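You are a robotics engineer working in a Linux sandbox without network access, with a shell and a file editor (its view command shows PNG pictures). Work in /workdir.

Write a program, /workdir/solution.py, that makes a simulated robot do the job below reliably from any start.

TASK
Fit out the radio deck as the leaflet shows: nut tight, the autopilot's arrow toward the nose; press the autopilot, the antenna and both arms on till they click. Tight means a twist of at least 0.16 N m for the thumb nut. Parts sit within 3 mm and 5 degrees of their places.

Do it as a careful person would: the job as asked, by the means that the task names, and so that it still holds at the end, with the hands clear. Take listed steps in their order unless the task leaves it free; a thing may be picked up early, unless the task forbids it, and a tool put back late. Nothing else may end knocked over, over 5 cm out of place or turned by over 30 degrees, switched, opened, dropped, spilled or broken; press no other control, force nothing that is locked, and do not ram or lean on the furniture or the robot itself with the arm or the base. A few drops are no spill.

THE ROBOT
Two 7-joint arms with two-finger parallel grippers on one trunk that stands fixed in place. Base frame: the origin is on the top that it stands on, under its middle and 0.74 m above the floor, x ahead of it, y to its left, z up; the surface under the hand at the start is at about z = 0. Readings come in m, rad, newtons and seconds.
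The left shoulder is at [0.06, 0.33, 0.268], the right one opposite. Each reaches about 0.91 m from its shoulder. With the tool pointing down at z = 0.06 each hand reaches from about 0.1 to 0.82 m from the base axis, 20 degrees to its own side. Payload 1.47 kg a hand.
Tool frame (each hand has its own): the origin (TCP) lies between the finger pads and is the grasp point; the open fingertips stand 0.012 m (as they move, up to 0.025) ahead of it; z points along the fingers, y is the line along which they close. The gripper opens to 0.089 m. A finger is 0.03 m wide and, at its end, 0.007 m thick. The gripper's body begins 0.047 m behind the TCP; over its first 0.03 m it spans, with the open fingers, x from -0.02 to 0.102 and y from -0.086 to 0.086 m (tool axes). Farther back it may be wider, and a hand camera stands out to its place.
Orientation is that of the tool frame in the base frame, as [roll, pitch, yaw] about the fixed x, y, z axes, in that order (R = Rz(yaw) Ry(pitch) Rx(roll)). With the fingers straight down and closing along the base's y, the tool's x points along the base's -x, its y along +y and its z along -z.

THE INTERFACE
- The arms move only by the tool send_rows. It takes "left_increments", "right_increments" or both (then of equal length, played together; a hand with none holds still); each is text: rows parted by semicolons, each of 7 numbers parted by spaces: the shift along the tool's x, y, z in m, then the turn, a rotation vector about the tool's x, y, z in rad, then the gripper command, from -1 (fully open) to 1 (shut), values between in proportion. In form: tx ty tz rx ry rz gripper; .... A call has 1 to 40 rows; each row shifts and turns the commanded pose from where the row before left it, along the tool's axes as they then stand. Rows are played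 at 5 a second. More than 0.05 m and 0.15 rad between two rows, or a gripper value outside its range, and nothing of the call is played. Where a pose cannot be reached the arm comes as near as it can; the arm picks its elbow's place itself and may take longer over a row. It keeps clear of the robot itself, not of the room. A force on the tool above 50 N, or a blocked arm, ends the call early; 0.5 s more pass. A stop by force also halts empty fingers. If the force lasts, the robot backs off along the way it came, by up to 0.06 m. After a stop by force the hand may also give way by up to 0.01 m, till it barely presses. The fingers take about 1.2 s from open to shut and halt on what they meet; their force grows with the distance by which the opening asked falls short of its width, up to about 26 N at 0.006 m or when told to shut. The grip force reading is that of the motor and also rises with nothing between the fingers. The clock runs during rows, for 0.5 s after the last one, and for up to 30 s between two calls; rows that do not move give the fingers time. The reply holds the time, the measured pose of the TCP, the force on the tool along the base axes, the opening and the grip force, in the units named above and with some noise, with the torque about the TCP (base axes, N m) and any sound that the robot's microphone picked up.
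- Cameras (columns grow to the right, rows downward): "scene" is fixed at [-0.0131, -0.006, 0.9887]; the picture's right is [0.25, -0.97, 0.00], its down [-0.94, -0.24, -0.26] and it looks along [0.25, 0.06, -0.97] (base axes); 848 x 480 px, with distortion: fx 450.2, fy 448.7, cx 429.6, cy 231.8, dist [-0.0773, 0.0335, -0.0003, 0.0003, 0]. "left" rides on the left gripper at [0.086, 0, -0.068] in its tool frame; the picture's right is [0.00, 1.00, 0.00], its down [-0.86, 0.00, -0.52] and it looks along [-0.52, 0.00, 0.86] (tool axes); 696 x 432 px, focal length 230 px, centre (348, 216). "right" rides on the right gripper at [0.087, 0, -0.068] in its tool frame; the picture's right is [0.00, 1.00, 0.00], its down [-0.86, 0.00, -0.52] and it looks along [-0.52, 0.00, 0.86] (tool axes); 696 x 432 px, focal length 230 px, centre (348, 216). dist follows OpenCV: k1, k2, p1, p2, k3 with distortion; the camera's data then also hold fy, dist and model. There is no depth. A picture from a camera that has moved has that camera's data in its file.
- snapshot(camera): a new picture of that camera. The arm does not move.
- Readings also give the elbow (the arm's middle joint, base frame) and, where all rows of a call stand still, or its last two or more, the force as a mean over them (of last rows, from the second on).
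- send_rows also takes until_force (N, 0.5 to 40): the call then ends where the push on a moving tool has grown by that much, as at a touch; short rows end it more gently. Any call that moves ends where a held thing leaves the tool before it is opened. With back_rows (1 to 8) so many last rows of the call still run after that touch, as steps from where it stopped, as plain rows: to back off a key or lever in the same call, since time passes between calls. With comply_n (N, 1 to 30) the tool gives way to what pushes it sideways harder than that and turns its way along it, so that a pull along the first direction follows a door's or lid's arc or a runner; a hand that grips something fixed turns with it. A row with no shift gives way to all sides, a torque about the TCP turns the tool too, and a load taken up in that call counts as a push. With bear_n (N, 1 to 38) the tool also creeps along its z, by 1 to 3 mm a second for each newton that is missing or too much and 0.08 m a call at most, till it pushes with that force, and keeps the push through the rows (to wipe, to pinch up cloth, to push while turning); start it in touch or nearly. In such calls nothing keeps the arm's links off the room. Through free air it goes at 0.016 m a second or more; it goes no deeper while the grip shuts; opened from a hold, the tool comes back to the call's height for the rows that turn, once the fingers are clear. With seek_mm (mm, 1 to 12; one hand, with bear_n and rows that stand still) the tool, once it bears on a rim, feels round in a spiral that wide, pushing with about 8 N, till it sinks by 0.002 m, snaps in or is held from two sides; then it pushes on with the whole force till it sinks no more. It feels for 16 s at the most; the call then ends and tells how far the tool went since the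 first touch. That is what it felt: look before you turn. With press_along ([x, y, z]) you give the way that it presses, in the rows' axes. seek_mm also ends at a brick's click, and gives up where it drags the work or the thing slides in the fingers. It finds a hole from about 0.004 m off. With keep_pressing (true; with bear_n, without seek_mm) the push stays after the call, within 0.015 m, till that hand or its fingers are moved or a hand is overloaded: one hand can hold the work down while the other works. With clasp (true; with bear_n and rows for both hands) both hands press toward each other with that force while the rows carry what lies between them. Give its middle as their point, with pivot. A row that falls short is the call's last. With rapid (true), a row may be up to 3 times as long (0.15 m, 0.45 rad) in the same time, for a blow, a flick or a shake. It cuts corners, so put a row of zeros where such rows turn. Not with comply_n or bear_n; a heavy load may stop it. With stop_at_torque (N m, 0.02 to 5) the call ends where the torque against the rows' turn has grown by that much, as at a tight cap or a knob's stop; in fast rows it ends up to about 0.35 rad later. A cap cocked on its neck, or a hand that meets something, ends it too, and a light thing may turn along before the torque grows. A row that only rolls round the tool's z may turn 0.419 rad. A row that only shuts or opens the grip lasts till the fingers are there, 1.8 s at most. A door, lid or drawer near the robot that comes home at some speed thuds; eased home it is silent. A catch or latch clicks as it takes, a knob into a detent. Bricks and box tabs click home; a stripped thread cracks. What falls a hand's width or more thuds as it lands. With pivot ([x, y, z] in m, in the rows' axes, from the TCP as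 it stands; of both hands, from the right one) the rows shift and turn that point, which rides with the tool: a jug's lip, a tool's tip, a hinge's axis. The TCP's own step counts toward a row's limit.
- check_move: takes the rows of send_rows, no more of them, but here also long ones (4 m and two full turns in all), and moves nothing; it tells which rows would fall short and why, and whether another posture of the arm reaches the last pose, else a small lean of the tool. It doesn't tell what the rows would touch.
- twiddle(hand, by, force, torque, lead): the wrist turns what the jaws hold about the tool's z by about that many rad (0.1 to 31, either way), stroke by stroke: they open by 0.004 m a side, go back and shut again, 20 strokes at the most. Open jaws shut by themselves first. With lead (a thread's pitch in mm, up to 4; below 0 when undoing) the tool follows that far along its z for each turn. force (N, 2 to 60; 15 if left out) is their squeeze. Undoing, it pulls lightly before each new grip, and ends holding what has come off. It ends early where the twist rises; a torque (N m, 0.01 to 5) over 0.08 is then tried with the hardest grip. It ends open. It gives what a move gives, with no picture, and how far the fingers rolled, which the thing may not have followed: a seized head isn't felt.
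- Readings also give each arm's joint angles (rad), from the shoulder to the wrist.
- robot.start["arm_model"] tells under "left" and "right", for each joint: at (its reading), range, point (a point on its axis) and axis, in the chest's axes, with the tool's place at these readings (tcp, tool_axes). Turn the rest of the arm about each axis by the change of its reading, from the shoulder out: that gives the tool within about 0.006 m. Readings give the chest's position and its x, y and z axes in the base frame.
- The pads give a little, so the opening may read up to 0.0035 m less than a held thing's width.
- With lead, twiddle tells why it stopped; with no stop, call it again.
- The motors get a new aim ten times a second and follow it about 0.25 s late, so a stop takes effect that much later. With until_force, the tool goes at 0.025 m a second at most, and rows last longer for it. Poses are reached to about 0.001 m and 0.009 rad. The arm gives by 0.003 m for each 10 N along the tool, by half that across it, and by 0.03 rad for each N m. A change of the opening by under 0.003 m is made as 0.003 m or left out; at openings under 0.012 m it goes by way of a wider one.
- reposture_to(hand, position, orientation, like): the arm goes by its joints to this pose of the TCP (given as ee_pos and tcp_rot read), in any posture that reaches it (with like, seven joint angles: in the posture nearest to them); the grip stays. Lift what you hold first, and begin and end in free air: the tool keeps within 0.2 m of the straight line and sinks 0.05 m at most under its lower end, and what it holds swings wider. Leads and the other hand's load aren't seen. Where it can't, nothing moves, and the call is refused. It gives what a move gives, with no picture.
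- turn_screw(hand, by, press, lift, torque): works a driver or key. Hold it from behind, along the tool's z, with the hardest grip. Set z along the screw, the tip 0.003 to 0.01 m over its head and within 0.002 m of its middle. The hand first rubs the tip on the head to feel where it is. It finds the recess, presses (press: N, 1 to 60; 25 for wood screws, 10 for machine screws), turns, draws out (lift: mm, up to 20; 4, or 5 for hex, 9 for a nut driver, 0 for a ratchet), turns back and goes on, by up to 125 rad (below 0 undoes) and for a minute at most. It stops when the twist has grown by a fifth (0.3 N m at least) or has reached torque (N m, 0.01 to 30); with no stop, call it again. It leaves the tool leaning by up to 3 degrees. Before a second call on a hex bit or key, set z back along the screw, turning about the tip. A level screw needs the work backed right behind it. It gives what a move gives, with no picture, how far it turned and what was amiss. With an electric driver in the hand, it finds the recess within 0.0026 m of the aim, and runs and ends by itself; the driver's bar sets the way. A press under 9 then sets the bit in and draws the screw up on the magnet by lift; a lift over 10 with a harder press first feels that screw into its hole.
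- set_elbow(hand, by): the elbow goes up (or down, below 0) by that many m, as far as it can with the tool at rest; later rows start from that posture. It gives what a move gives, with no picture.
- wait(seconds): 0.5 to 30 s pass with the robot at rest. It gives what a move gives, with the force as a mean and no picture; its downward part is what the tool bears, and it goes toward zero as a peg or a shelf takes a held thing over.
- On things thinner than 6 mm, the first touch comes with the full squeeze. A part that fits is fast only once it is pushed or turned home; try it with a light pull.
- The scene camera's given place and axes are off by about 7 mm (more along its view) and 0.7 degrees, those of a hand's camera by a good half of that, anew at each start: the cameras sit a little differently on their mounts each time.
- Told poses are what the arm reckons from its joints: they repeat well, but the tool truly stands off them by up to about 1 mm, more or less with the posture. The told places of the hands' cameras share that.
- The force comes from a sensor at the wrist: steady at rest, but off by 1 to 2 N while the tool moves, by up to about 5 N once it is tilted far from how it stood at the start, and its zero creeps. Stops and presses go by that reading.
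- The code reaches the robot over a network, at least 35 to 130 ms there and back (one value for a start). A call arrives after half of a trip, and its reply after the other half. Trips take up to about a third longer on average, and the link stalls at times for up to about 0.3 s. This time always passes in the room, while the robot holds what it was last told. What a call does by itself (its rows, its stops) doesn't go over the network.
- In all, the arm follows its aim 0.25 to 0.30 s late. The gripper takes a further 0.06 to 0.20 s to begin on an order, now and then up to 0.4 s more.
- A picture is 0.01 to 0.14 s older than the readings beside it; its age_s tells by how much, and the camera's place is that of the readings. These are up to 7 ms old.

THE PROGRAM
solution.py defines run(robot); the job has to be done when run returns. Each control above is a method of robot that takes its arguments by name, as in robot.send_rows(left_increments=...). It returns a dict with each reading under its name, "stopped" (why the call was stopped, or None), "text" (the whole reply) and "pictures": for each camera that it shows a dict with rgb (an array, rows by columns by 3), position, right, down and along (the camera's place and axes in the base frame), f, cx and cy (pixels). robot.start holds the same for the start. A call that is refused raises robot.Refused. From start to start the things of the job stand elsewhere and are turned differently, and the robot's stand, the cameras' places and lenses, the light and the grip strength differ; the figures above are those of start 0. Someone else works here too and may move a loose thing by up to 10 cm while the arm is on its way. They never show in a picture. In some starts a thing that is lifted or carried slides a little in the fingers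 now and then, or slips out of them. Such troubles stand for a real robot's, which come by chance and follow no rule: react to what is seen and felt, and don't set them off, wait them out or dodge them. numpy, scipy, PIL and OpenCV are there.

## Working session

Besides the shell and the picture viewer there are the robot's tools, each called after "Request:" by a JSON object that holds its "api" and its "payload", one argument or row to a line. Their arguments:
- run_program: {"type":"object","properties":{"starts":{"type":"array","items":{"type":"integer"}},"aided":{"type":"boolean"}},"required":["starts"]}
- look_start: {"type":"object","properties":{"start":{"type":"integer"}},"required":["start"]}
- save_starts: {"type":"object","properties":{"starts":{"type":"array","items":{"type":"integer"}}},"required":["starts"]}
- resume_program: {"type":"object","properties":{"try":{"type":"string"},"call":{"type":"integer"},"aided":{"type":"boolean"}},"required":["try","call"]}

Start 0 reads:
clock: 0.0
left_ee_pos: [0.4307, 0.3567, 0.2919]
left_tcp_rot: [-3.142, 0.0, -3.141]
left_ft_force: [0.0, 0.0, 0.0]
left_torque: [0.0, 0.0, 0.0]
left_opening: 0.0889
left_finger_force: 0.1
left_joint angles: [-0.576, -0.403, 0.424, 2.215, 0.168, 1.302, 2.915]
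left_elbow: [0.012, 0.273, 0.5559]
right_ee_pos: [0.4621, -0.0296, 0.3144]
right_tcp_rot: [-3.141, 0.002, 3.14]
right_ft_force: [0.0, 0.0, 0.0]
right_torque: [0.0, 0.0, 0.0]
right_opening: 0.0889
right_finger_force: 0.0
right_joint angles: [0.501, 0.077, 0.147, 1.703, -0.012, 1.361, -2.491]
right_elbow: [0.1212, -0.2879, 0.5562]
chest position: [-0.0, 0.0, 0.2681]
chest axes: [[1.0, 0.0, 0.0], [0.0, 1.0, 0.0], [0.0, 0.0, 1.0]]
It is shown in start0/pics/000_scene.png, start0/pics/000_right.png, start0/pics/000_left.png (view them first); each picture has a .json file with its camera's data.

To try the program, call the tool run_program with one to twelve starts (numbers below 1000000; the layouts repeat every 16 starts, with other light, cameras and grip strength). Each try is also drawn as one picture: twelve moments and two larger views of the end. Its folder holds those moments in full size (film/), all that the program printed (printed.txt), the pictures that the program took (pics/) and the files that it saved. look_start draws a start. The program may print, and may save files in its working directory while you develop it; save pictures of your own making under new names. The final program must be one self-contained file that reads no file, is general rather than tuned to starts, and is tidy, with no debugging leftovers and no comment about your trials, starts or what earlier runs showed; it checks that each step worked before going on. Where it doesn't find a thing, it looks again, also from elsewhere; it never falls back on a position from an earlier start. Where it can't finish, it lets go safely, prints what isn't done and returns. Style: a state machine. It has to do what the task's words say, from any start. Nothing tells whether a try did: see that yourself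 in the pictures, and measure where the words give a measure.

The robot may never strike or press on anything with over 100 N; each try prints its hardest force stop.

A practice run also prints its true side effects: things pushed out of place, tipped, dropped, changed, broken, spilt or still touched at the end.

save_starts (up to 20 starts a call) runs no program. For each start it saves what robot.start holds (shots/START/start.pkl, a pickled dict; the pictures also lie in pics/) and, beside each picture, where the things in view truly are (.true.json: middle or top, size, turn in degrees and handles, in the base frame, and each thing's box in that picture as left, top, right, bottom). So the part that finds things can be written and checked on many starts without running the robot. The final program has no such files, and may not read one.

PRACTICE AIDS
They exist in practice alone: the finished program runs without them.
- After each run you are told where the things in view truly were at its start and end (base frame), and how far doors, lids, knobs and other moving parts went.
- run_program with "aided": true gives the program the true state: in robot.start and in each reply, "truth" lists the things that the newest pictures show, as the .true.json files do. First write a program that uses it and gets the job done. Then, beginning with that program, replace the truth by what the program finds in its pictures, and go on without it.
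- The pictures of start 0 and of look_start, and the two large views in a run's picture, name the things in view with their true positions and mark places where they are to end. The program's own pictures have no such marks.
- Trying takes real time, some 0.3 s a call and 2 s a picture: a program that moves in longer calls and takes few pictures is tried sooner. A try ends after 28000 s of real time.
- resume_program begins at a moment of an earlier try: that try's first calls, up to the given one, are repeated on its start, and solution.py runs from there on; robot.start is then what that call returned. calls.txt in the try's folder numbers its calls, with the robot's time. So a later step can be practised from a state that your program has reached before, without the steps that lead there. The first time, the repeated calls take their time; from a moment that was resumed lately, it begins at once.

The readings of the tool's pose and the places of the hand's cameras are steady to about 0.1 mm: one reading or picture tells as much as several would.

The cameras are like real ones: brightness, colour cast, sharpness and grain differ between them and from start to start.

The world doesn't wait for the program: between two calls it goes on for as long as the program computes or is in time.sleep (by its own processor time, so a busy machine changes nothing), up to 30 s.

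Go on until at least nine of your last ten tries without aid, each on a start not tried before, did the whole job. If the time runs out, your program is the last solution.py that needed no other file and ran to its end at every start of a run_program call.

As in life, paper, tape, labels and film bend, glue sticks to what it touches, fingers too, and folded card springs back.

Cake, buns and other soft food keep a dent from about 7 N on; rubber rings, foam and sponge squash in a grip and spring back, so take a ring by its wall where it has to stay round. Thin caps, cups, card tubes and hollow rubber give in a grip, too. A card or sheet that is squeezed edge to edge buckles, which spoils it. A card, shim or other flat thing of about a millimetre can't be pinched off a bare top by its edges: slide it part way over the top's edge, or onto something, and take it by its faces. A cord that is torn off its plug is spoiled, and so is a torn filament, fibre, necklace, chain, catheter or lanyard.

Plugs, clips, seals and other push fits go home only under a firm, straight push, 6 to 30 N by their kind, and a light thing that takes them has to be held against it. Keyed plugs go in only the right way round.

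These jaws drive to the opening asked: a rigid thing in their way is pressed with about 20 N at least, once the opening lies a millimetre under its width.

```bash
cd /workdir; ls -laR . | head -50; for f in start0/pics/*.json; do echo $f; cat $f; echo; done; nproc; free -g; python3 -V
```

```text
.:
total 16
drwxr-xr-x  4 agent agent 4096 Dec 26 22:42 .
drwxr-xr-x 22 root  root  4096 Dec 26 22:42 ..
drwxr-xr-x  2 agent agent 4096 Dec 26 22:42 pics
drwxr-xr-x  3 agent agent 4096 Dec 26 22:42 start0

./pics:
total 8
drwxr-xr-x 2 agent agent 4096 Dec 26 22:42 .
drwxr-xr-x 4 agent agent 4096 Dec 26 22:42 ..

./start0:
total 12
drwxr-xr-x 3 agent agent 4096 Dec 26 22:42 .
drwxr-xr-x 4 agent agent 4096 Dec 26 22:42 ..
drwxr-xr-x 2 agent agent 4096 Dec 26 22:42 pics

./start0/pics:
total 1452
drwxr-xr-x 2 agent agent   4096 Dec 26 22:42 .
drwxr-xr-x 3 agent agent   4096 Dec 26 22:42 ..
-rw-r--r-- 1 agent agent    196 Jan  1  1970 000_left.json
-rw-r--r-- 1 agent agent 453947 Jan  1  1970 000_left.png
-rw-r--r-- 1 agent agent    198 Jan  1  1970 000_right.json
-rw-r--r-- 1 agent agent 444333 Jan  1  1970 000_right.png
-rw-r--r-- 1 agent agent    277 Jan  1  1970 000_scene.json
-rw-r--r-- 1 agent agent 561359 Jan  1  1970 000_scene.png
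start0/pics/000_left.json
{"position": [0.344, 0.3574, 0.3593], "right": [-0.0014, 1.0, -0.0011], "down": [0.8562, 0.0018, 0.5167], "along": [0.5167, -0.0002, -0.8562], "f": 229.8, "cx": 348.0, "cy": 216.0, "age_s": 0.049}
start0/pics/000_right.json
{"position": [0.3747, -0.0297, 0.3822], "right": [-0.0005, 1.0, -0.0008], "down": [0.8554, 0.0008, 0.5179], "along": [0.5179, -0.0004, -0.8554], "f": 229.8, "cx": 348.0, "cy": 216.0, "age_s": 0.051}
start0/pics/000_scene.json
{"position": [-0.0131, -0.006, 0.9887], "right": [0.2469, -0.969, 0.0], "down": [-0.9364, -0.2386, -0.2575], "along": [0.2495, 0.0636, -0.9663], "f": 450.2, "cx": 429.6, "cy": 231.8, "fy": 448.7, "dist": [-0.0773, 0.0335, -0.0003, 0.0003, 0], "model": "radial", "age_s": 0.085}
2
               total        used        free      shared  buff/cache   available
Mem:               3           0           3           0           0           3
Swap:              0           0           0
Python 3.13.15
```

View /workdir/start0/pics/000_scene.png

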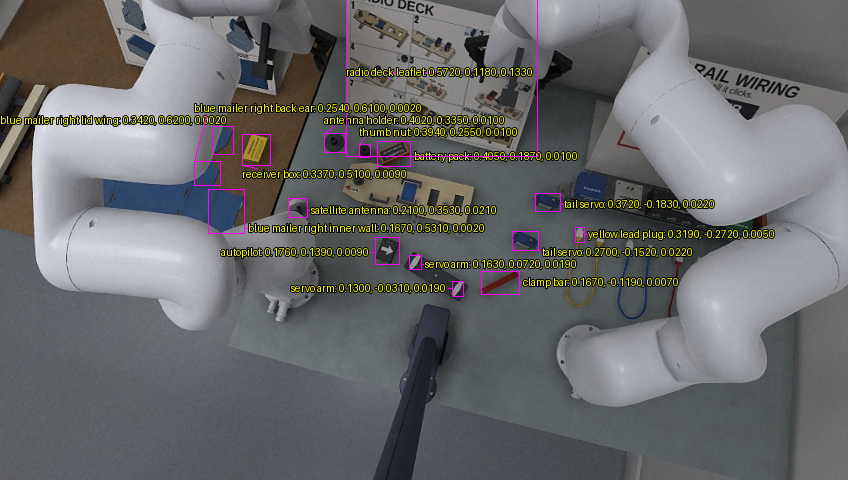

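View /workdir/start0/pics/000_right.png

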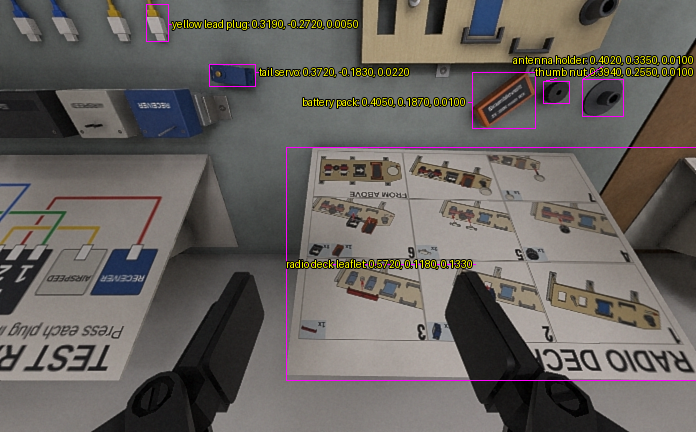

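View /workdir/start0/pics/000_left.png

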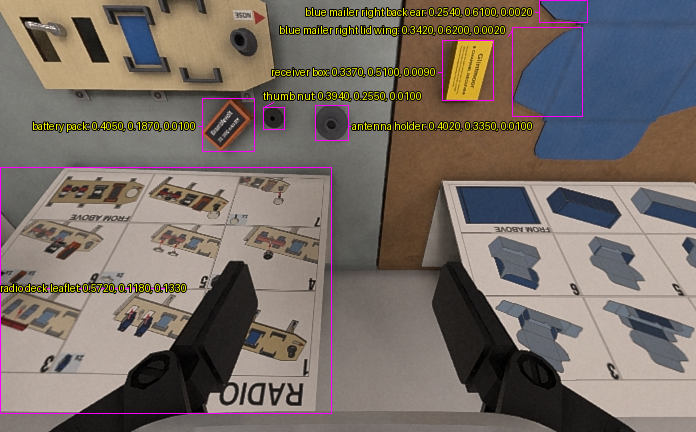

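Request:
{"api": "save_starts", "payload": {
  "starts": [0,1,2,3,4,5,6,7,8,9,10,11,12,13,14,15]
}}

```text
shots/0: start.pkl, pics/000_scene.true.json, pics/000_right.true.json, pics/000_left.true.json
shots/1: start.pkl, pics/000_scene.true.json, pics/000_right.true.json, pics/000_left.true.json
shots/2: start.pkl, pics/000_scene.true.json, pics/000_right.true.json, pics/000_left.true.json
shots/3: start.pkl, pics/000_scene.true.json, pics/000_right.true.json, pics/000_left.true.json
shots/4: start.pkl, pics/000_scene.true.json, pics/000_right.true.json, pics/000_left.true.json
shots/5: start.pkl, pics/000_scene.true.json, pics/000_right.true.json, pics/000_left.true.json
shots/6: start.pkl, pics/000_scene.true.json, pics/000_right.true.json, pics/000_left.true.json
shots/7: start.pkl, pics/000_scene.true.json, pics/000_right.true.json, pics/000_left.true.json
shots/8: start.pkl, pics/000_scene.true.json, pics/000_right.true.json, pics/000_left.true.json
shots/9: start.pkl, pics/000_scene.true.json, pics/000_right.true.json, pics/000_left.true.json
shots/10: start.pkl, pics/000_scene.true.json, pics/000_right.true.json, pics/000_left.true.json
shots/11: start.pkl, pics/000_scene.true.json, pics/000_right.true.json, pics/000_left.true.json
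shots/12: start.pkl, pics/000_scene.true.json, pics/000_right.true.json, pics/000_left.true.json
shots/13: start.pkl, pics/000_scene.true.json, pics/000_right.true.json, pics/000_left.true.json
shots/14: start.pkl, pics/000_scene.true.json, pics/000_right.true.json, pics/000_left.true.json
shots/15: start.pkl, pics/000_scene.true.json, pics/000_right.true.json, pics/000_left.true.json
```

Request:
{"api": "look_start", "payload": {
  "start": 1
}}

```text
clock: 0.0
left_ee_pos: [0.0684, 0.7306, 0.3723]
left_tcp_rot: [3.141, 0.0, -3.142]
left_ft_force: [0.0, 0.0, 0.0]
left_torque: [0.0, 0.0, 0.0]
left_opening: 0.0888
left_finger_force: 0.0
left_joint angles: [-1.511, -0.251, -0.033, 1.89, -0.009, 1.504, 1.599]
left_elbow: [0.0571, 0.308, 0.565]
right_ee_pos: [0.55, -0.3295, 0.2162]
right_tcp_rot: [-3.142, 0.002, -3.14]
right_ft_force: [0.0, 0.0, 0.0]
right_torque: [0.0, 0.0, 0.0]
right_opening: 0.0888
right_finger_force: 0.0
right_joint angles: [-1.827, -0.475, 1.646, 1.96, 0.515, 1.19, 2.761]
right_elbow: [0.146, -0.2099, 0.5271]
chest position: [0.0001, -0.0, 0.2679]
chest axes: [[1.0, 0.0, 0.0], [0.0, 1.0, 0.0], [0.0, 0.0, 1.0]]
pictures: runs/002_start1/pics/000_scene.png, runs/002_start1/pics/000_right.png, runs/002_start1/pics/000_left.png
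```

```bash
cd /workdir; cat shots/0/pics/000_scene.true.json; echo; ls shots/0/pics; python3 -c "
import pickle
d=pickle.load(open('shots/0/start.pkl','rb'))
for k,v in d.items():
    if k=='pictures':
        for c,p in v.items(): print(c,{a:(b.shape if hasattr(b,'shape') and b.size>20 else b) for a,b in p.items()})
    else: print(k,repr(v))
"; pip list 2>/dev/null
```

```text
{"time_s": 0.0, "things": [{"name": "tail servo", "centre": [0.27, -0.152, 0.022], "size": [0.054, 0.02, 0.044], "yaw": -102.0, "tilt": 0, "foot_top_z": [0.0, 0.045], "box": [512, 231, 538, 250]}, {"name": "tail servo", "centre": [0.372, -0.183, 0.022], "size": [0.054, 0.02, 0.044], "yaw": -96.0, "tilt": 0, "foot_top_z": [0.0, 0.045], "box": [535, 193, 560, 211]}, {"name": "clamp bar", "centre": [0.167, -0.119, 0.007], "size": [0.086, 0.013, 0.013], "yaw": 131.0, "tilt": 0, "foot_top_z": [0.0, 0.013], "box": [481, 271, 519, 294]}, {"name": "battery pack", "centre": [0.405, 0.187, 0.01], "size": [0.034, 0.07, 0.02], "yaw": 40.0, "tilt": 0, "foot_top_z": [0.0, 0.02], "box": [377, 141, 410, 166]}, {"name": "servo arm", "centre": [0.163, 0.072, 0.019], "size": [0.012, 0.036, 0.01], "yaw": -108.0, "tilt": 0, "foot_top_z": [0.014, 0.024], "box": [409, 255, 421, 269]}, {"name": "servo arm", "centre": [0.13, -0.031, 0.019], "size": [0.012, 0.036, 0.01], "yaw": -108.0, "tilt": 0, "foot_top_z": [0.014, 0.024], "box": [452, 281, 463, 296]}, {"name": "thumb nut", "centre": [0.394, 0.255, 0.01], "size": [0.025, 0.025, 0.02], "yaw": -177.0, "tilt": 0, "foot_top_z": [0.0, 0.02], "box": [359, 144, 370, 157]}, {"name": "autopilot", "centre": [0.176, 0.139, 0.009], "size": [0.036, 0.05, 0.017], "yaw": 84.0, "tilt": 0, "foot_top_z": [0.0, 0.017], "box": [375, 237, 399, 264]}, {"name": "satellite antenna", "centre":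 [0.21, 0.353, 0.021], "size": [0.042, 0.042, 0.058], "yaw": -147.0, "tilt": 90, "foot_top_z": [0.0, 0.042], "box": [288, 198, 307, 217]}, {"name": "antenna holder", "centre": [0.402, 0.335, 0.01], "size": [0.048, 0.048, 0.02], "yaw": -90.0, "tilt": 0, "foot_top_z": [0.0, 0.02], "box": [324, 133, 345, 152]}, {"name": "radio deck leaflet", "centre": [0.572, 0.118, 0.133], "size": [0.42, 0.193, 0.265], "yaw": -92.0, "tilt": 0, "foot_top_z": [0.0, 0.265], "box": [346, -17, 537, 156]}, {"name": "receiver box", "centre": [0.337, 0.51, 0.009], "size": [0.064, 0.042, 0.018], "yaw": 0.0, "tilt": 0, "foot_top_z": [0.0, 0.018], "box": [242, 134, 270, 165]}, {"name": "blue mailer right lid wing", "centre": [0.342, 0.62, 0.002], "handles": [[0.353, 0.597, 0.002]], "moves": "turns", "axis": [-1.0, 0.0, 0.0], "pivot": [0.34, 0.643, 0.002], "now": 0.0, "shut_open": [90.0, 0.0], "box": [213, 126, 233, 154]}, {"name": "yellow lead plug", "centre": [0.319, -0.272, 0.005], "size": [0.015, 0.01, 0.03], "yaw": -90.0, "tilt": 90, "foot_top_z": [0.0, 0.01], "box": [575, 227, 584, 242]}, {"name": "blue mailer right back ear", "centre": [0.254, 0.61, 0.002], "handles": [[0.25, 0.591, 0.002]], "moves": "turns", "axis": [-1.0, 0.0, 0.0], "pivot": [0.256, 0.635, 0.002], "now": 0.0, "shut_open": [90.0, 0.0], "box": [194, 161, 220, 185]}, {"name": "blue mailer right inner wall", "centre": [0.167, 0.531, 0.002], "handles": [[0.167, 0.508, 0.002]], "moves": "turns", "axis": [-1.0, 0.0, 0.0], "pivot": [0.167, 0.562, 0.002], "now": 0.0, "shut_open": [90.0, 0.0], "box": [208, 189, 244, 233]}]}
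000_left.json
000_left.png
000_left.true.json
000_right.json
000_right.png
000_right.true.json
000_scene.json
000_scene.png
000_scene.true.json
stopped None
text 'clock: 0.0\nleft_ee_pos: [0.4307, 0.3567, 0.2919]\nleft_tcp_rot: [-3.142, 0.0, -3.141]\nleft_ft_force: [0.0, 0.0, 0.0]\nleft_torque: [0.0, 0.0, 0.0]\nleft_opening: 0.0889\nleft_finger_force: 0.1\nleft_joint angles: [-0.576, -0.403, 0.424, 2.215, 0.168, 1.302, 2.915]\nleft_elbow: [0.012, 0.273, 0.5559]\nright_ee_pos: [0.4621, -0.0296, 0.3144]\nright_tcp_rot: [-3.141, 0.002, 3.14]\nright_ft_force: [0.0, 0.0, 0.0]\nright_torque: [0.0, 0.0, 0.0]\nright_opening: 0.0889\nright_finger_force: 0.0\nright_joint angles: [0.501, 0.077, 0.147, 1.703, -0.012, 1.361, -2.491]\nright_elbow: [0.1212, -0.2879, 0.5562]\nchest position: [-0.0, 0.0, 0.2681]\nchest axes: [[1.0, 0.0, 0.0], [0.0, 1.0, 0.0], [0.0, 0.0, 1.0]]'
clock 0.0
left_ee_pos [0.4307, 0.3567, 0.2919]
left_tcp_rot [-3.142, 0.0, -3.141]
left_ft_force [0.0, 0.0, 0.0]
left_torque [0.0, 0.0, 0.0]
left_opening 0.0889
left_finger_force 0.1
left_joint angles [-0.576, -0.403, 0.424, 2.215, 0.168, 1.302, 2.915]
left_elbow [0.012, 0.273, 0.5559]
right_ee_pos [0.4621, -0.0296, 0.3144]
right_tcp_rot [-3.141, 0.002, 3.14]
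right_ft_force [0.0, 0.0, 0.0]
right_torque [0.0, 0.0, 0.0]
right_opening 0.0889
right_finger_force 0.0
right_joint angles [0.501, 0.077, 0.147, 1.703, -0.012, 1.361, -2.491]
right_elbow [0.1212, -0.2879, 0.5562]
chest position [-0.0, 0.0, 0.2681]
chest axes [[1.0, 0.0, 0.0], [0.0, 1.0, 0.0], [0.0, 0.0, 1.0]]
scene {'position': array([-0.0131, -0.006 ,  0.9887]), 'right': array([ 0.2469, -0.969 ,  0.    ]), 'down': array([-0.9364, -0.2386, -0.2575]), 'along': array([ 0.2495,  0.0636, -0.9663]), 'f': 450.2, 'cx': 429.6, 'cy': 231.8, 'fy': 448.7, 'dist': array([-0.0773,  0.0335, -0.0003,  0.0003,  0.    ]), 'model': 'radial', 'age_s': 0.085, 'rgb': (480, 848, 3)}
right {'position': array([ 0.3747, -0.0297,  0.3822]), 'right': array([-5.e-04,  1.e+00, -8.e-04]), 'down': array([8.554e-01, 8.000e-04, 5.179e-01]), 'along': array([ 5.179e-01, -4.000e-04, -8.554e-01]), 'f': 229.8, 'cx': 348.0, 'cy': 216.0, 'age_s': 0.051, 'rgb': (432, 696, 3)}
left {'position': array([0.344 , 0.3574, 0.3593]), 'right': array([-0.0014,  1.    , -0.0011]), 'down': array([0.8562, 0.0018, 0.5167]), 'along': array([ 5.167e-01, -2.000e-04, -8.562e-01]), 'f': 229.8, 'cx': 348.0, 'cy': 216.0, 'age_s': 0.049, 'rgb': (432, 696, 3)}
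arm_model {'left': {'at': [-0.57561, -0.40265, 0.42412, 2.21447, 0.16825, 1.30167, 2.9147], 'range': [[-3.05433, 3.05433], [-2.02458, 2.05949], [-3.05433, 3.05433], [-0.05236, 3.15905], [-3.05433, 3.05433], [-1.65806, 3.10669], [-3.05433, 3.05433]], 'point': [[0.06, 0.33, 0.0], [0.06, 0.33, 0.0], [-0.0363, 0.2675, 0.2696], [0.0124, 0.2733, 0.2884], [0.3568, 0.3396, 0.2707], [0.3568, 0.3396, 0.2707], [0.4308, 0.3567, 0.1737]], 'axis': [[0.0, 0.0, -1.0], [-0.5444, 0.8388, 0.0], [0.3287, 0.2133, -0.92], [-0.1786, 0.9706, 0.1612], [-0.9391, -0.217, 0.2664], [-0.2252, 0.9743, -0.0001], [0.0005, 0.0002, 1.0]], 'slides': [False, False, False, False, False, False, False], 'tcp': [0.4307, 0.3567, 0.0239], 'tool_axes': [[-1.0, -0.0002, 0.0005], [-0.0002, 1.0, -0.0002], [-0.0005, -0.0002, -1.0]]}, 'right': {'at': [0.50143, 0.07697, 0.14696, 1.70309, -0.01222, 1.36171, -2.48989], 'range': [[-3.05433, 3.05433], [-2.02458, 2.05949], [-3.05433, 3.05433], [-0.05236, 3.15905], [-3.05433, 3.05433], [-1.65806, 3.10669], [-3.05433, 3.05433]], 'point': [[0.06, -0.33, 0.0], [0.06, -0.33, 0.0], [0.0797, -0.3192, 0.2922], [0.1215, -0.2875, 0.2882], [0.4014, -0.0757, 0.2931], [0.4014, -0.0757, 0.2931], [0.462, -0.0296, 0.1962]], 'axis': [[0.0, 0.0, 1.0], [-0.4807, 0.8769, 0.0], [0.0674, 0.0369, 0.997], [-0.6035, 0.7973, 0.0113], [0.7786, 0.5924, -0.2069], [-0.6056, 0.7958, -0.0006], [0.001, -0.0001, -1.0]], 'slides': [False, False, False, False, False, False, False], 'tcp': [0.4622, -0.0296, 0.0464], 'tool_axes': [[-1.0, 0.0011, -0.001], [0.0011, 1.0, -0.0001], [0.001, -0.0001, -1.0]]}}
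```

View /workdir/runs/002_start1/pics/000_scene.png

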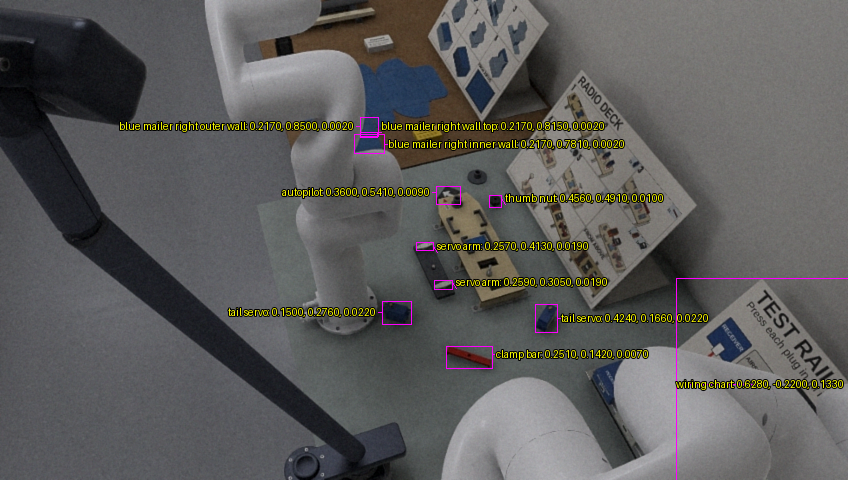

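```bash
cd /workdir; mkdir -p view; python3 -c "
import pickle,json,numpy as np,cv2
for g in range(4):
    ims=[]
    for s in range(4*g,4*g+4):
        d=pickle.load(open(f'shots/{s}/start.pkl','rb'))
        im=d['scene']['rgb'][:,:,::-1].copy() if 'scene' in d else d['pictures']['scene']['rgb'][:,:,::-1].copy()
        cv2.putText(im,str(s),(10,30),0,1,(0,255,255),2)
        ims.append(im)
    cv2.imwrite(f'view/sc{g}.png',np.vstack([np.hstack(ims[:2]),np.hstack(ims[2:])]))
for s in range(16):
    d=pickle.load(open(f'shots/{s}/start.pkl','rb'))
    p=d['pictures']['scene']
    print('==',s,'cam',p['position'],p['along'],p['f'],p['rgb'].shape,'L',d['left_ee_pos'],'R',d['right_ee_pos'],d['chest position'],d['pictures']['left']['f'],d['pictures']['left'].get('dist'))
    T={}
    for c in ['scene','left','right']:
        for t in json.load(open(f'shots/{s}/pics/000_{c}.true.json'))['things']:
            if 'centre' in t: T[(t['name'],tuple(t['centre']))]=t
    for k in sorted(T):
        t=T[k]
        if 'mailer' in k[0] or 'plug' in k[0]: continue
        print('   ',t['name'],t['centre'],t.get('size'),t.get('yaw'),t.get('tilt'))
"
```

```text
== 0 cam [-0.0131 -0.006   0.9887] [ 0.2495  0.0636 -0.9663] 450.2 (480, 848, 3) L [0.4307, 0.3567, 0.2919] R [0.4621, -0.0296, 0.3144] [-0.0, 0.0, 0.2681] 229.8 None
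    antenna holder [0.402, 0.335, 0.01] [0.048, 0.048, 0.02] -90.0 0
    autopilot [0.176, 0.139, 0.009] [0.036, 0.05, 0.017] 84.0 0
    battery pack [0.405, 0.187, 0.01] [0.034, 0.07, 0.02] 40.0 0
    clamp bar [0.167, -0.119, 0.007] [0.086, 0.013, 0.013] 131.0 0
    radio deck leaflet [0.572, 0.118, 0.133] [0.42, 0.193, 0.265] -92.0 0
    receiver box [0.337, 0.51, 0.009] [0.064, 0.042, 0.018] 0.0 0
    satellite antenna [0.21, 0.353, 0.021] [0.042, 0.042, 0.058] -147.0 90
    servo arm [0.13, -0.031, 0.019] [0.012, 0.036, 0.01] -108.0 0
    servo arm [0.163, 0.072, 0.019] [0.012, 0.036, 0.01] -108.0 0
    tail servo [0.27, -0.152, 0.022] [0.054, 0.02, 0.044] -102.0 0
    tail servo [0.372, -0.183, 0.022] [0.054, 0.02, 0.044] -96.0 0
    thumb nut [0.394, 0.255, 0.01] [0.025, 0.025, 0.02] -177.0 0
== 1 cam [-0.0293 -0.3647  1.0595] [ 0.2182  0.6056 -0.7653] 618.9 (480, 848, 3) L [0.0684, 0.7306, 0.3723] R [0.55, -0.3295, 0.2162] [0.0001, -0.0, 0.2679] 229.8 None
    autopilot [0.36, 0.541, 0.009] [0.036, 0.05, 0.017] -49.0 0
    battery pack [0.202, 0.673, 0.01] [0.034, 0.07, 0.02] 18.0 0
    clamp bar [0.251, 0.142, 0.007] [0.086, 0.013, 0.013] -40.0 0
    satellite antenna [0.167, 0.582, 0.021] [0.042, 0.042, 0.058] 96.0 90
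    servo arm [0.257, 0.413, 0.019] [0.012, 0.036, 0.01] -89.0 0
    servo arm [0.259, 0.305, 0.019] [0.012, 0.036, 0.01] -89.0 0
    tail servo [0.15, 0.276, 0.022] [0.054, 0.02, 0.044] 144.0 0
    tail servo [0.424, 0.166, 0.022] [0.054, 0.02, 0.044] 37.0 0
    thumb nut [0.456, 0.491, 0.01] [0.025, 0.025, 0.02] -94.0 0
    wiring chart [0.628, -0.22, 0.133] [0.42, 0.193, 0.265] -90.0 0
== 2 cam [-0.0678  0.0316  1.3405] [ 0.2503  0.1198 -0.9607] 618.9 (480, 848, 3) L [0.068, 0.7306, 0.274] R [0.4618, 0.032, 0.2985] [0.0002, -0.0, 0.2681] 229.8 None
    autopilot [0.28, 0.395, 0.009] [0.036, 0.05, 0.017] 140.0 0
    battery pack [0.176, 0.422, 0.01] [0.034, 0.07, 0.02] 175.0 0
    clamp bar [0.422, 0.2, 0.007] [0.086, 0.013, 0.013] -171.0 0
    radio deck leaflet [0.578, 0.252, 0.133] [0.42, 0.193, 0.265] -90.0 0
    satellite antenna [0.3, 0.476, 0.021] [0.042, 0.042, 0.058] -154.0 90
    servo arm [0.18, 0.12, 0.019] [0.012, 0.036, 0.01] -81.0 0
    servo arm [0.198, 0.013, 0.019] [0.012, 0.036, 0.01] -81.0 0
    tail servo [0.209, 0.225, 0.022] [0.054, 0.02, 0.044] 15.0 0
    tail servo [0.315, 0.001, 0.022] [0.054, 0.02, 0.044] 44.0 0
    thumb nut [0.387, 0.258, 0.01] [0.025, 0.025, 0.02] -83.0 0
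== 3 cam [0.0158 0.0153 0.9599] [ 0.2902  0.137  -0.9471] 470.2 (480, 848, 3) L [0.3591, 0.4137, 0.3275] R [0.3907, 0.0308, 0.29] [-0.0001, 0.0, 0.268] 229.8 None
    antenna holder [0.452, 0.385, 0.01] [0.048, 0.048, 0.02] -90.0 0
    autopilot [0.478, 0.277, 0.009] [0.036, 0.05, 0.017] 4.0 0
    battery pack [0.341, 0.375, 0.01] [0.034, 0.07, 0.02] -145.0 0
    clamp bar [0.254, 0.336, 0.007] [0.086, 0.013, 0.013] -112.0 0
    peg strip [0.186, 0.181, 0.01] [0.144, 0.04, 0.019] -76.0 0
    radio deck leaflet [0.628, 0.211, 0.133] [0.42, 0.193, 0.265] -92.0 0
    receiver box [0.387, 0.56, 0.009] [0.064, 0.042, 0.018] 0.0 0
    satellite antenna [0.473, 0.454, 0.021] [0.042, 0.042, 0.058] 121.0 90
    servo arm [0.173, 0.234, 0.019] [0.012, 0.036, 0.01] -76.0 0
    servo arm [0.199, 0.129, 0.019] [0.012, 0.036, 0.01] -76.0 0
    tail servo [0.44, -0.016, 0.022] [0.054, 0.02, 0.044] 167.0 0
    tail servo [0.447, 0.106, 0.022] [0.054, 0.02, 0.044] 24.0 0
    thumb nut [0.251, -0.038, 0.01] [0.025, 0.025, 0.02] -135.0 0
== 4 cam [-0.1613 -0.0704  1.3818] [ 0.3197  0.0769 -0.9444] 618.9 (480, 848, 3) L [0.3974, 0.3968, 0.3337] R [0.3896, 0.0324, 0.3562] [0.0, 0.0, 0.2679] 229.8 None
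    antenna holder [0.402, 0.335, 0.01] [0.048, 0.048, 0.02] -90.0 0
    autopilot [0.273, 0.335, 0.009] [0.036, 0.05, 0.017] -162.0 0
    battery pack [0.08, 0.164, 0.01] [0.034, 0.07, 0.02] -166.0 0
    clamp bar [0.255, -0.101, 0.007] [0.086, 0.013, 0.013] 158.0 0
    peg strip [0.197, 0.041, 0.01] [0.144, 0.04, 0.019] -98.0 0
    radio deck leaflet [0.572, 0.03, 0.133] [0.42, 0.193, 0.265] -92.0 0
    receiver box [0.337, 0.51, 0.009] [0.064, 0.042, 0.018] 0.0 0
    satellite antenna [0.506, 0.372, 0.021] [0.042, 0.042, 0.058] 90.0 90
    servo arm [0.189, -0.012, 0.019] [0.012, 0.036, 0.01] -98.0 0
    servo arm [0.205, 0.095, 0.019] [0.012, 0.036, 0.01] -98.0 0
    tail servo [0.12, 0.021, 0.022] [0.054, 0.02, 0.044] -80.0 0
    tail servo [0.312, -0.219, 0.022] [0.054, 0.02, 0.044] -42.0 0
    thumb nut [0.397, 0.221, 0.012] [0.025, 0.025, 0.02] -95.0 90
== 5 cam [-0.0405 -0.0478  1.3703] [ 0.2508  0.1594 -0.9548] 618.9 (480, 848, 3) L [0.3997, 0.5011, 0.2728] R [0.4626, 0.0002, 0.3722] [0.0001, 0.0001, 0.2681] 229.8 None
    antenna holder [0.452, 0.385, 0.01] [0.048, 0.048, 0.02] -90.0 0
    autopilot [0.446, 0.468, 0.009] [0.036, 0.05, 0.017] -28.0 0
    battery pack [0.173, 0.251, 0.01] [0.034, 0.07, 0.02] -27.0 0
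    clamp bar [0.088, 0.066, 0.007] [0.086, 0.013, 0.013] 65.0 0
    radio deck leaflet [0.606, 0.157, 0.133] [0.42, 0.193, 0.265] -89.0 0
    receiver box [0.387, 0.56, 0.009] [0.064, 0.042, 0.018] 0.0 0
    satellite antenna [0.479, 0.139, 0.014] [0.042, 0.042, 0.058] -47.0 70
    servo arm [0.213, 0.019, 0.019] [0.012, 0.036, 0.01] -94.0 0
    servo arm [0.221, 0.127, 0.019] [0.012, 0.036, 0.01] -94.0 0
    tail servo [0.243, 0.211, 0.022] [0.054, 0.02, 0.044] -56.0 0
    tail servo [0.431, 0.205, 0.022] [0.054, 0.02, 0.044] -1.0 0
    thumb nut [0.082, 0.096, 0.011] [0.025, 0.025, 0.02] -121.0 62
== 6 cam [ 0.0251 -0.0206  0.9809] [ 0.1552  0.1631 -0.9743] 475.5 (480, 848, 3) L [0.4039, 0.4187, 0.2887] R [0.4617, 0.0245, 0.3189] [0.0001, 0.0001, 0.2681] 229.8 None
    antenna holder [0.402, 0.335, 0.01] [0.048, 0.048, 0.02] -90.0 0
    autopilot [0.26, 0.335, 0.009] [0.036, 0.05, 0.017] 135.0 0
    battery pack [0.064, 0.227, 0.01] [0.034, 0.07, 0.02] -128.0 0
    clamp bar [0.158, 0.271, 0.007] [0.086, 0.013, 0.013] 91.0 0
    radio deck leaflet [0.562, 0.115, 0.133] [0.42, 0.193, 0.265] -92.0 0
    receiver box [0.337, 0.51, 0.009] [0.064, 0.042, 0.018] 0.0 0
    satellite antenna [0.339, 0.283, 0.021] [0.042, 0.042, 0.058] 174.0 90
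    servo arm [0.094, 0.056, 0.019] [0.012, 0.036, 0.01] -127.0 0
    servo arm [0.159, 0.143, 0.019] [0.012, 0.036, 0.01] -127.0 0
    tail servo [0.182, -0.084, 0.022] [0.054, 0.02, 0.044] 99.0 0
    tail servo [0.374, -0.107, 0.022] [0.054, 0.02, 0.044] 160.0 0
    thumb nut [0.226, 0.258, 0.01] [0.025, 0.025, 0.02] 76.0 0
== 7 cam [0.0369 0.124  1.048 ] [ 0.192  -0.0081 -0.9814] 412.5 (480, 848, 3) L [0.4044, 0.4684, 0.2775] R [0.3876, 0.0546, 0.3568] [-0.0, 0.0001, 0.2681] 229.8 None
    antenna holder [0.452, 0.385, 0.01] [0.048, 0.048, 0.02] -90.0 0
    autopilot [0.254, 0.216, 0.009] [0.036, 0.05, 0.017] 37.0 0
    battery pack [0.294, 0.42, 0.01] [0.034, 0.07, 0.02] -43.0 0
    clamp bar [0.104, 0.104, 0.007] [0.086, 0.013, 0.013] -168.0 0
    radio deck leaflet [0.601, 0.146, 0.133] [0.42, 0.193, 0.265] -89.0 0
    receiver box [0.387, 0.56, 0.009] [0.064, 0.042, 0.018] 0.0 0
    satellite antenna [0.122, 0.211, 0.021] [0.042, 0.042, 0.058] -169.0 90
    servo arm [0.246, 0.131, 0.019] [0.012, 0.036, 0.01] -75.0 0
    servo arm [0.275, 0.027, 0.019] [0.012, 0.036, 0.01] -75.0 0
    tail servo [0.452, 0.211, 0.022] [0.054, 0.02, 0.044] 60.0 0
    tail servo [0.458, 0.088, 0.022] [0.054, 0.02, 0.044] -61.0 0
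    thumb nut [0.235, 0.323, 0.01] [0.025, 0.025, 0.02] -167.0 0
== 8 cam [0.0954 0.1447 1.0271] [ 0.173   0.0609 -0.983 ] 397.2 (480, 848, 3) L [0.34, 0.5057, 0.3724] R [0.386, 0.0641, 0.3511] [0.0001, -0.0, 0.2683] 229.8 None
    antenna holder [0.452, 0.485, 0.01] [0.048, 0.048, 0.02] -90.0 0
    autopilot [0.29, 0.343, 0.009] [0.036, 0.05, 0.017] 48.0 0
    battery pack [0.157, 0.421, 0.01] [0.034, 0.07, 0.02] -152.0 0
    clamp bar [0.107, 0.211, 0.007] [0.086, 0.013, 0.013] 139.0 0
    peg strip [0.237, 0.169, 0.01] [0.144, 0.04, 0.019] -96.0 0
    radio deck leaflet [0.618, 0.289, 0.133] [0.42, 0.193, 0.265] -94.0 0
    receiver box [0.387, 0.66, 0.009] [0.064, 0.042, 0.018] 0.0 0
    satellite antenna [0.372, 0.504, 0.021] [0.042, 0.042, 0.058] 71.0 90
    servo arm [0.232, 0.115, 0.019] [0.012, 0.036, 0.01] -96.0 0
    servo arm [0.243, 0.223, 0.019] [0.012, 0.036, 0.01] -96.0 0
    tail servo [0.39, 0.025, 0.022] [0.054, 0.02, 0.044] -10.0 0
    tail servo [0.46, 0.19, 0.022] [0.054, 0.02, 0.044] -81.0 0
    thumb nut [0.274, 0.18, 0.01] [0.025, 0.025, 0.02] -136.0 0
    yellow signal lead [0.275, -0.146, 0.003] None None None
== 9 cam [0.092  0.2729 1.0794] [ 0.256   0.0493 -0.9654] 618.9 (480, 848, 3) L [0.0681, 0.7309, 0.3493] R [0.4617, 0.0297, 0.3312] [0.0001, 0.0001, 0.268] 229.8 None
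    autopilot [0.374, 0.529, 0.009] [0.036, 0.05, 0.017] 46.0 0
    battery pack [0.367, 0.434, 0.01] [0.034, 0.07, 0.02] 98.0 0
    clamp bar [0.197, 0.536, 0.007] [0.086, 0.013, 0.013] 166.0 0
    radio deck leaflet [0.622, 0.219, 0.133] [0.42, 0.193, 0.265] -90.0 0
    satellite antenna [0.472, 0.201, 0.021] [0.042, 0.042, 0.058] 79.0 90
    servo arm [0.164, 0.197, 0.019] [0.012, 0.036, 0.01] -129.0 0
    servo arm [0.232, 0.282, 0.019] [0.012, 0.036, 0.01] -129.0 0
    tail servo [0.233, 0.478, 0.022] [0.054, 0.02, 0.044] -48.0 0
    tail servo [0.409, 0.056, 0.022] [0.054, 0.02, 0.044] -107.0 0
    thumb nut [0.162, 0.487, 0.01] [0.025, 0.025, 0.02] 67.0 0
== 10 cam [0.04   0.1264 0.9712] [ 0.2597  0.0881 -0.9616] 468.1 (480, 848, 3) L [0.4267, 0.4957, 0.2744] R [0.389, 0.0472, 0.3597] [0.0, -0.0, 0.2679] 229.8 None
    antenna holder [0.452, 0.485, 0.01] [0.048, 0.048, 0.02] -90.0 0
    battery pack [0.202, 0.363, 0.01] [0.034, 0.07, 0.02] -71.0 0
    clamp bar [0.304, 0.064, 0.007] [0.086, 0.013, 0.013] -134.0 0
    radio deck leaflet [0.631, 0.242, 0.133] [0.42, 0.193, 0.265] -90.0 0
    receiver box [0.387, 0.66, 0.009] [0.064, 0.042, 0.018] 0.0 0
    satellite antenna [0.445, 0.315, 0.029] [0.042, 0.042, 0.058] 179.0 0
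    servo arm [0.196, 0.2, 0.019] [0.012, 0.036, 0.01] -80.0 0
    servo arm [0.215, 0.094, 0.019] [0.012, 0.036, 0.01] -80.0 0
    tail servo [0.437, 0.196, 0.022] [0.054, 0.02, 0.044] -136.0 0
    tail servo [0.477, 0.115, 0.022] [0.054, 0.02, 0.044] -149.0 0
    thumb nut [0.478, 0.412, 0.01] [0.025, 0.025, 0.02] 124.0 0
== 11 cam [0.0742 0.3205 1.0868] [ 0.1377  0.0256 -0.9901] 504.7 (480, 848, 3) L [0.0687, 0.7306, 0.3726] R [0.4622, 0.0018, 0.3495] [-0.0, 0.0001, 0.2681] 229.8 None
    autopilot [0.363, 0.54, 0.009] [0.036, 0.05, 0.017] -90.0 0
    battery pack [0.214, 0.602, 0.01] [0.034, 0.07, 0.02] 9.0 0
    clamp bar [0.233, 0.449, 0.007] [0.086, 0.013, 0.013] 65.0 0
    satellite antenna [0.158, 0.508, 0.021] [0.042, 0.042, 0.058] 46.0 90
    servo arm [0.235, 0.26, 0.019] [0.012, 0.036, 0.01] -91.0 0
    servo arm [0.237, 0.368, 0.019] [0.012, 0.036, 0.01] -91.0 0
    tail servo [0.188, 0.14, 0.022] [0.054, 0.02, 0.044] -143.0 0
    tail servo [0.434, 0.316, 0.022] [0.054, 0.02, 0.044] -146.0 0
    thumb nut [0.171, 0.296, 0.01] [0.025, 0.025, 0.02] 12.0 0
    wiring chart [0.628, -0.22, 0.133] [0.42, 0.193, 0.265] -90.0 0
    yellow signal lead [0.275, -0.046, 0.003] None None None
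== 12 cam [-0.0049 -0.0512  0.9951] [ 0.2908  0.2776 -0.9156] 466.4 (480, 848, 3) L [0.4114, 0.4914, 0.3185] R [0.3903, 0.0385, 0.3272] [0.0, -0.0002, 0.2678] 229.8 None
    antenna holder [0.452, 0.385, 0.01] [0.048, 0.048, 0.02] -90.0 0
    autopilot [0.171, 0.267, 0.009] [0.036, 0.05, 0.017] -164.0 0
    battery pack [0.199, 0.373, 0.01] [0.034, 0.07, 0.02] 90.0 0
    clamp bar [0.114, 0.148, 0.007] [0.086, 0.013, 0.013] -10.0 0
    peg strip [0.202, 0.091, 0.01] [0.144, 0.04, 0.019] -97.0 0
    radio deck leaflet [0.613, 0.212, 0.133] [0.42, 0.193, 0.265] -85.0 0
    receiver box [0.387, 0.56, 0.009] [0.064, 0.042, 0.018] 0.0 0
    satellite antenna [0.322, 0.372, 0.021] [0.042, 0.042, 0.058] -87.0 90
    servo arm [0.196, 0.038, 0.019] [0.012, 0.036, 0.01] -97.0 0
    servo arm [0.209, 0.145, 0.019] [0.012, 0.036, 0.01] -97.0 0
    tail servo [0.288, -0.136, 0.022] [0.054, 0.02, 0.044] -46.0 0
    tail servo [0.459, 0.218, 0.022] [0.054, 0.02, 0.044] 121.0 0
    thumb nut [0.453, -0.025, 0.01] [0.025, 0.025, 0.02] -104.0 0
== 13 cam [-0.1538 -0.2919  0.7203] [ 0.4868  0.633  -0.6019] 618.9 (480, 848, 3) L [0.0686, 0.7303, 0.2942] R [0.4627, 0.0132, 0.3371] [0.0001, 0.0, 0.2679] 229.8 None
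    autopilot [0.302, 0.639, 0.009] [0.036, 0.05, 0.017] 176.0 0
    battery pack [0.212, 0.545, 0.01] [0.034, 0.07, 0.02] -62.0 0
    clamp bar [0.149, 0.196, 0.007] [0.086, 0.013, 0.013] -83.0 0
    satellite antenna [0.409, 0.424, 0.021] [0.042, 0.042, 0.058] 30.0 90
    servo arm [0.17, 0.445, 0.019] [0.012, 0.036, 0.01] -62.0 0
    servo arm [0.22, 0.349, 0.019] [0.012, 0.036, 0.01] -62.0 0
    tail servo [0.185, 0.284, 0.022] [0.054, 0.02, 0.044] -7.0 0
    tail servo [0.349, 0.19, 0.022] [0.054, 0.02, 0.044] -99.0 0
    thumb nut [0.176, 0.214, 0.01] [0.025, 0.025, 0.02] 154.0 0
    wiring chart [0.578, -0.17, 0.133] [0.42, 0.193, 0.265] -90.0 0
== 14 cam [-0.0824 -0.0715  1.3283] [ 0.2989  0.1487 -0.9426] 618.9 (480, 848, 3) L [0.399, 0.3291, 0.2968] R [0.3852, -0.072, 0.3283] [-0.0001, 0.0, 0.2681] 229.8 None
    antenna holder [0.452, 0.385, 0.01] [0.048, 0.048, 0.02] -90.0 0
    autopilot [0.168, 0.258, 0.009] [0.036, 0.05, 0.017] 160.0 0
    battery pack [0.244, 0.351, 0.01] [0.034, 0.07, 0.02] 109.0 0
    clamp bar [0.134, 0.1, 0.007] [0.086, 0.013, 0.013] -33.0 0
    peg strip [0.239, 0.04, 0.01] [0.144, 0.04, 0.019] -66.0 0
    radio deck leaflet [0.632, 0.153, 0.133] [0.42, 0.193, 0.265] -89.0 0
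    receiver box [0.387, 0.56, 0.009] [0.064, 0.042, 0.018] 0.0 0
    satellite antenna [0.45, 0.198, 0.021] [0.042, 0.042, 0.058] 19.0 90
    servo arm [0.217, 0.089, 0.019] [0.012, 0.036, 0.01] -66.0 0
    servo arm [0.261, -0.009, 0.019] [0.012, 0.036, 0.01] -66.0 0
    tail servo [0.303, -0.093, 0.022] [0.054, 0.02, 0.044] 87.0 0
    tail servo [0.475, -0.06, 0.022] [0.054, 0.02, 0.044] 54.0 0
    thumb nut [0.393, 0.02, 0.01] [0.025, 0.025, 0.02] 94.0 0
    yellow signal lead [0.275, -0.246, 0.003] None None None
== 15 cam [0.0941 0.1377 1.0622] [ 0.0829 -0.0545 -0.9951] 483.3 (480, 848, 3) L [0.4397, 0.491, 0.263] R [0.5016, -0.0533, 0.2734] [0.0, -0.0, 0.2679] 229.8 None
    antenna holder [0.452, 0.385, 0.01] [0.048, 0.048, 0.02] -90.0 0
    autopilot [0.309, 0.353, 0.009] [0.036, 0.05, 0.017] -110.0 0
    battery pack [0.47, 0.215, 0.01] [0.034, 0.07, 0.02] 167.0 0
    clamp bar [0.262, 0.266, 0.007] [0.086, 0.013, 0.013] -108.0 0
    radio deck leaflet [0.623, 0.232, 0.133] [0.42, 0.193, 0.265] -92.0 0
    receiver box [0.387, 0.56, 0.009] [0.064, 0.042, 0.018] 0.0 0
    satellite antenna [0.465, 0.306, 0.021] [0.042, 0.042, 0.058] 45.0 90
    servo arm [0.252, 0.116, 0.019] [0.012, 0.036, 0.01] -87.0 0
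    servo arm [0.259, 0.009, 0.019] [0.012, 0.036, 0.01] -87.0 0
    tail servo [0.112, 0.035, 0.022] [0.054, 0.02, 0.044] 129.0 0
    tail servo [0.186, 0.123, 0.022] [0.054, 0.02, 0.044] 86.0 0
    thumb nut [0.347, -0.163, 0.01] [0.025, 0.025, 0.02] 64.0 0
```

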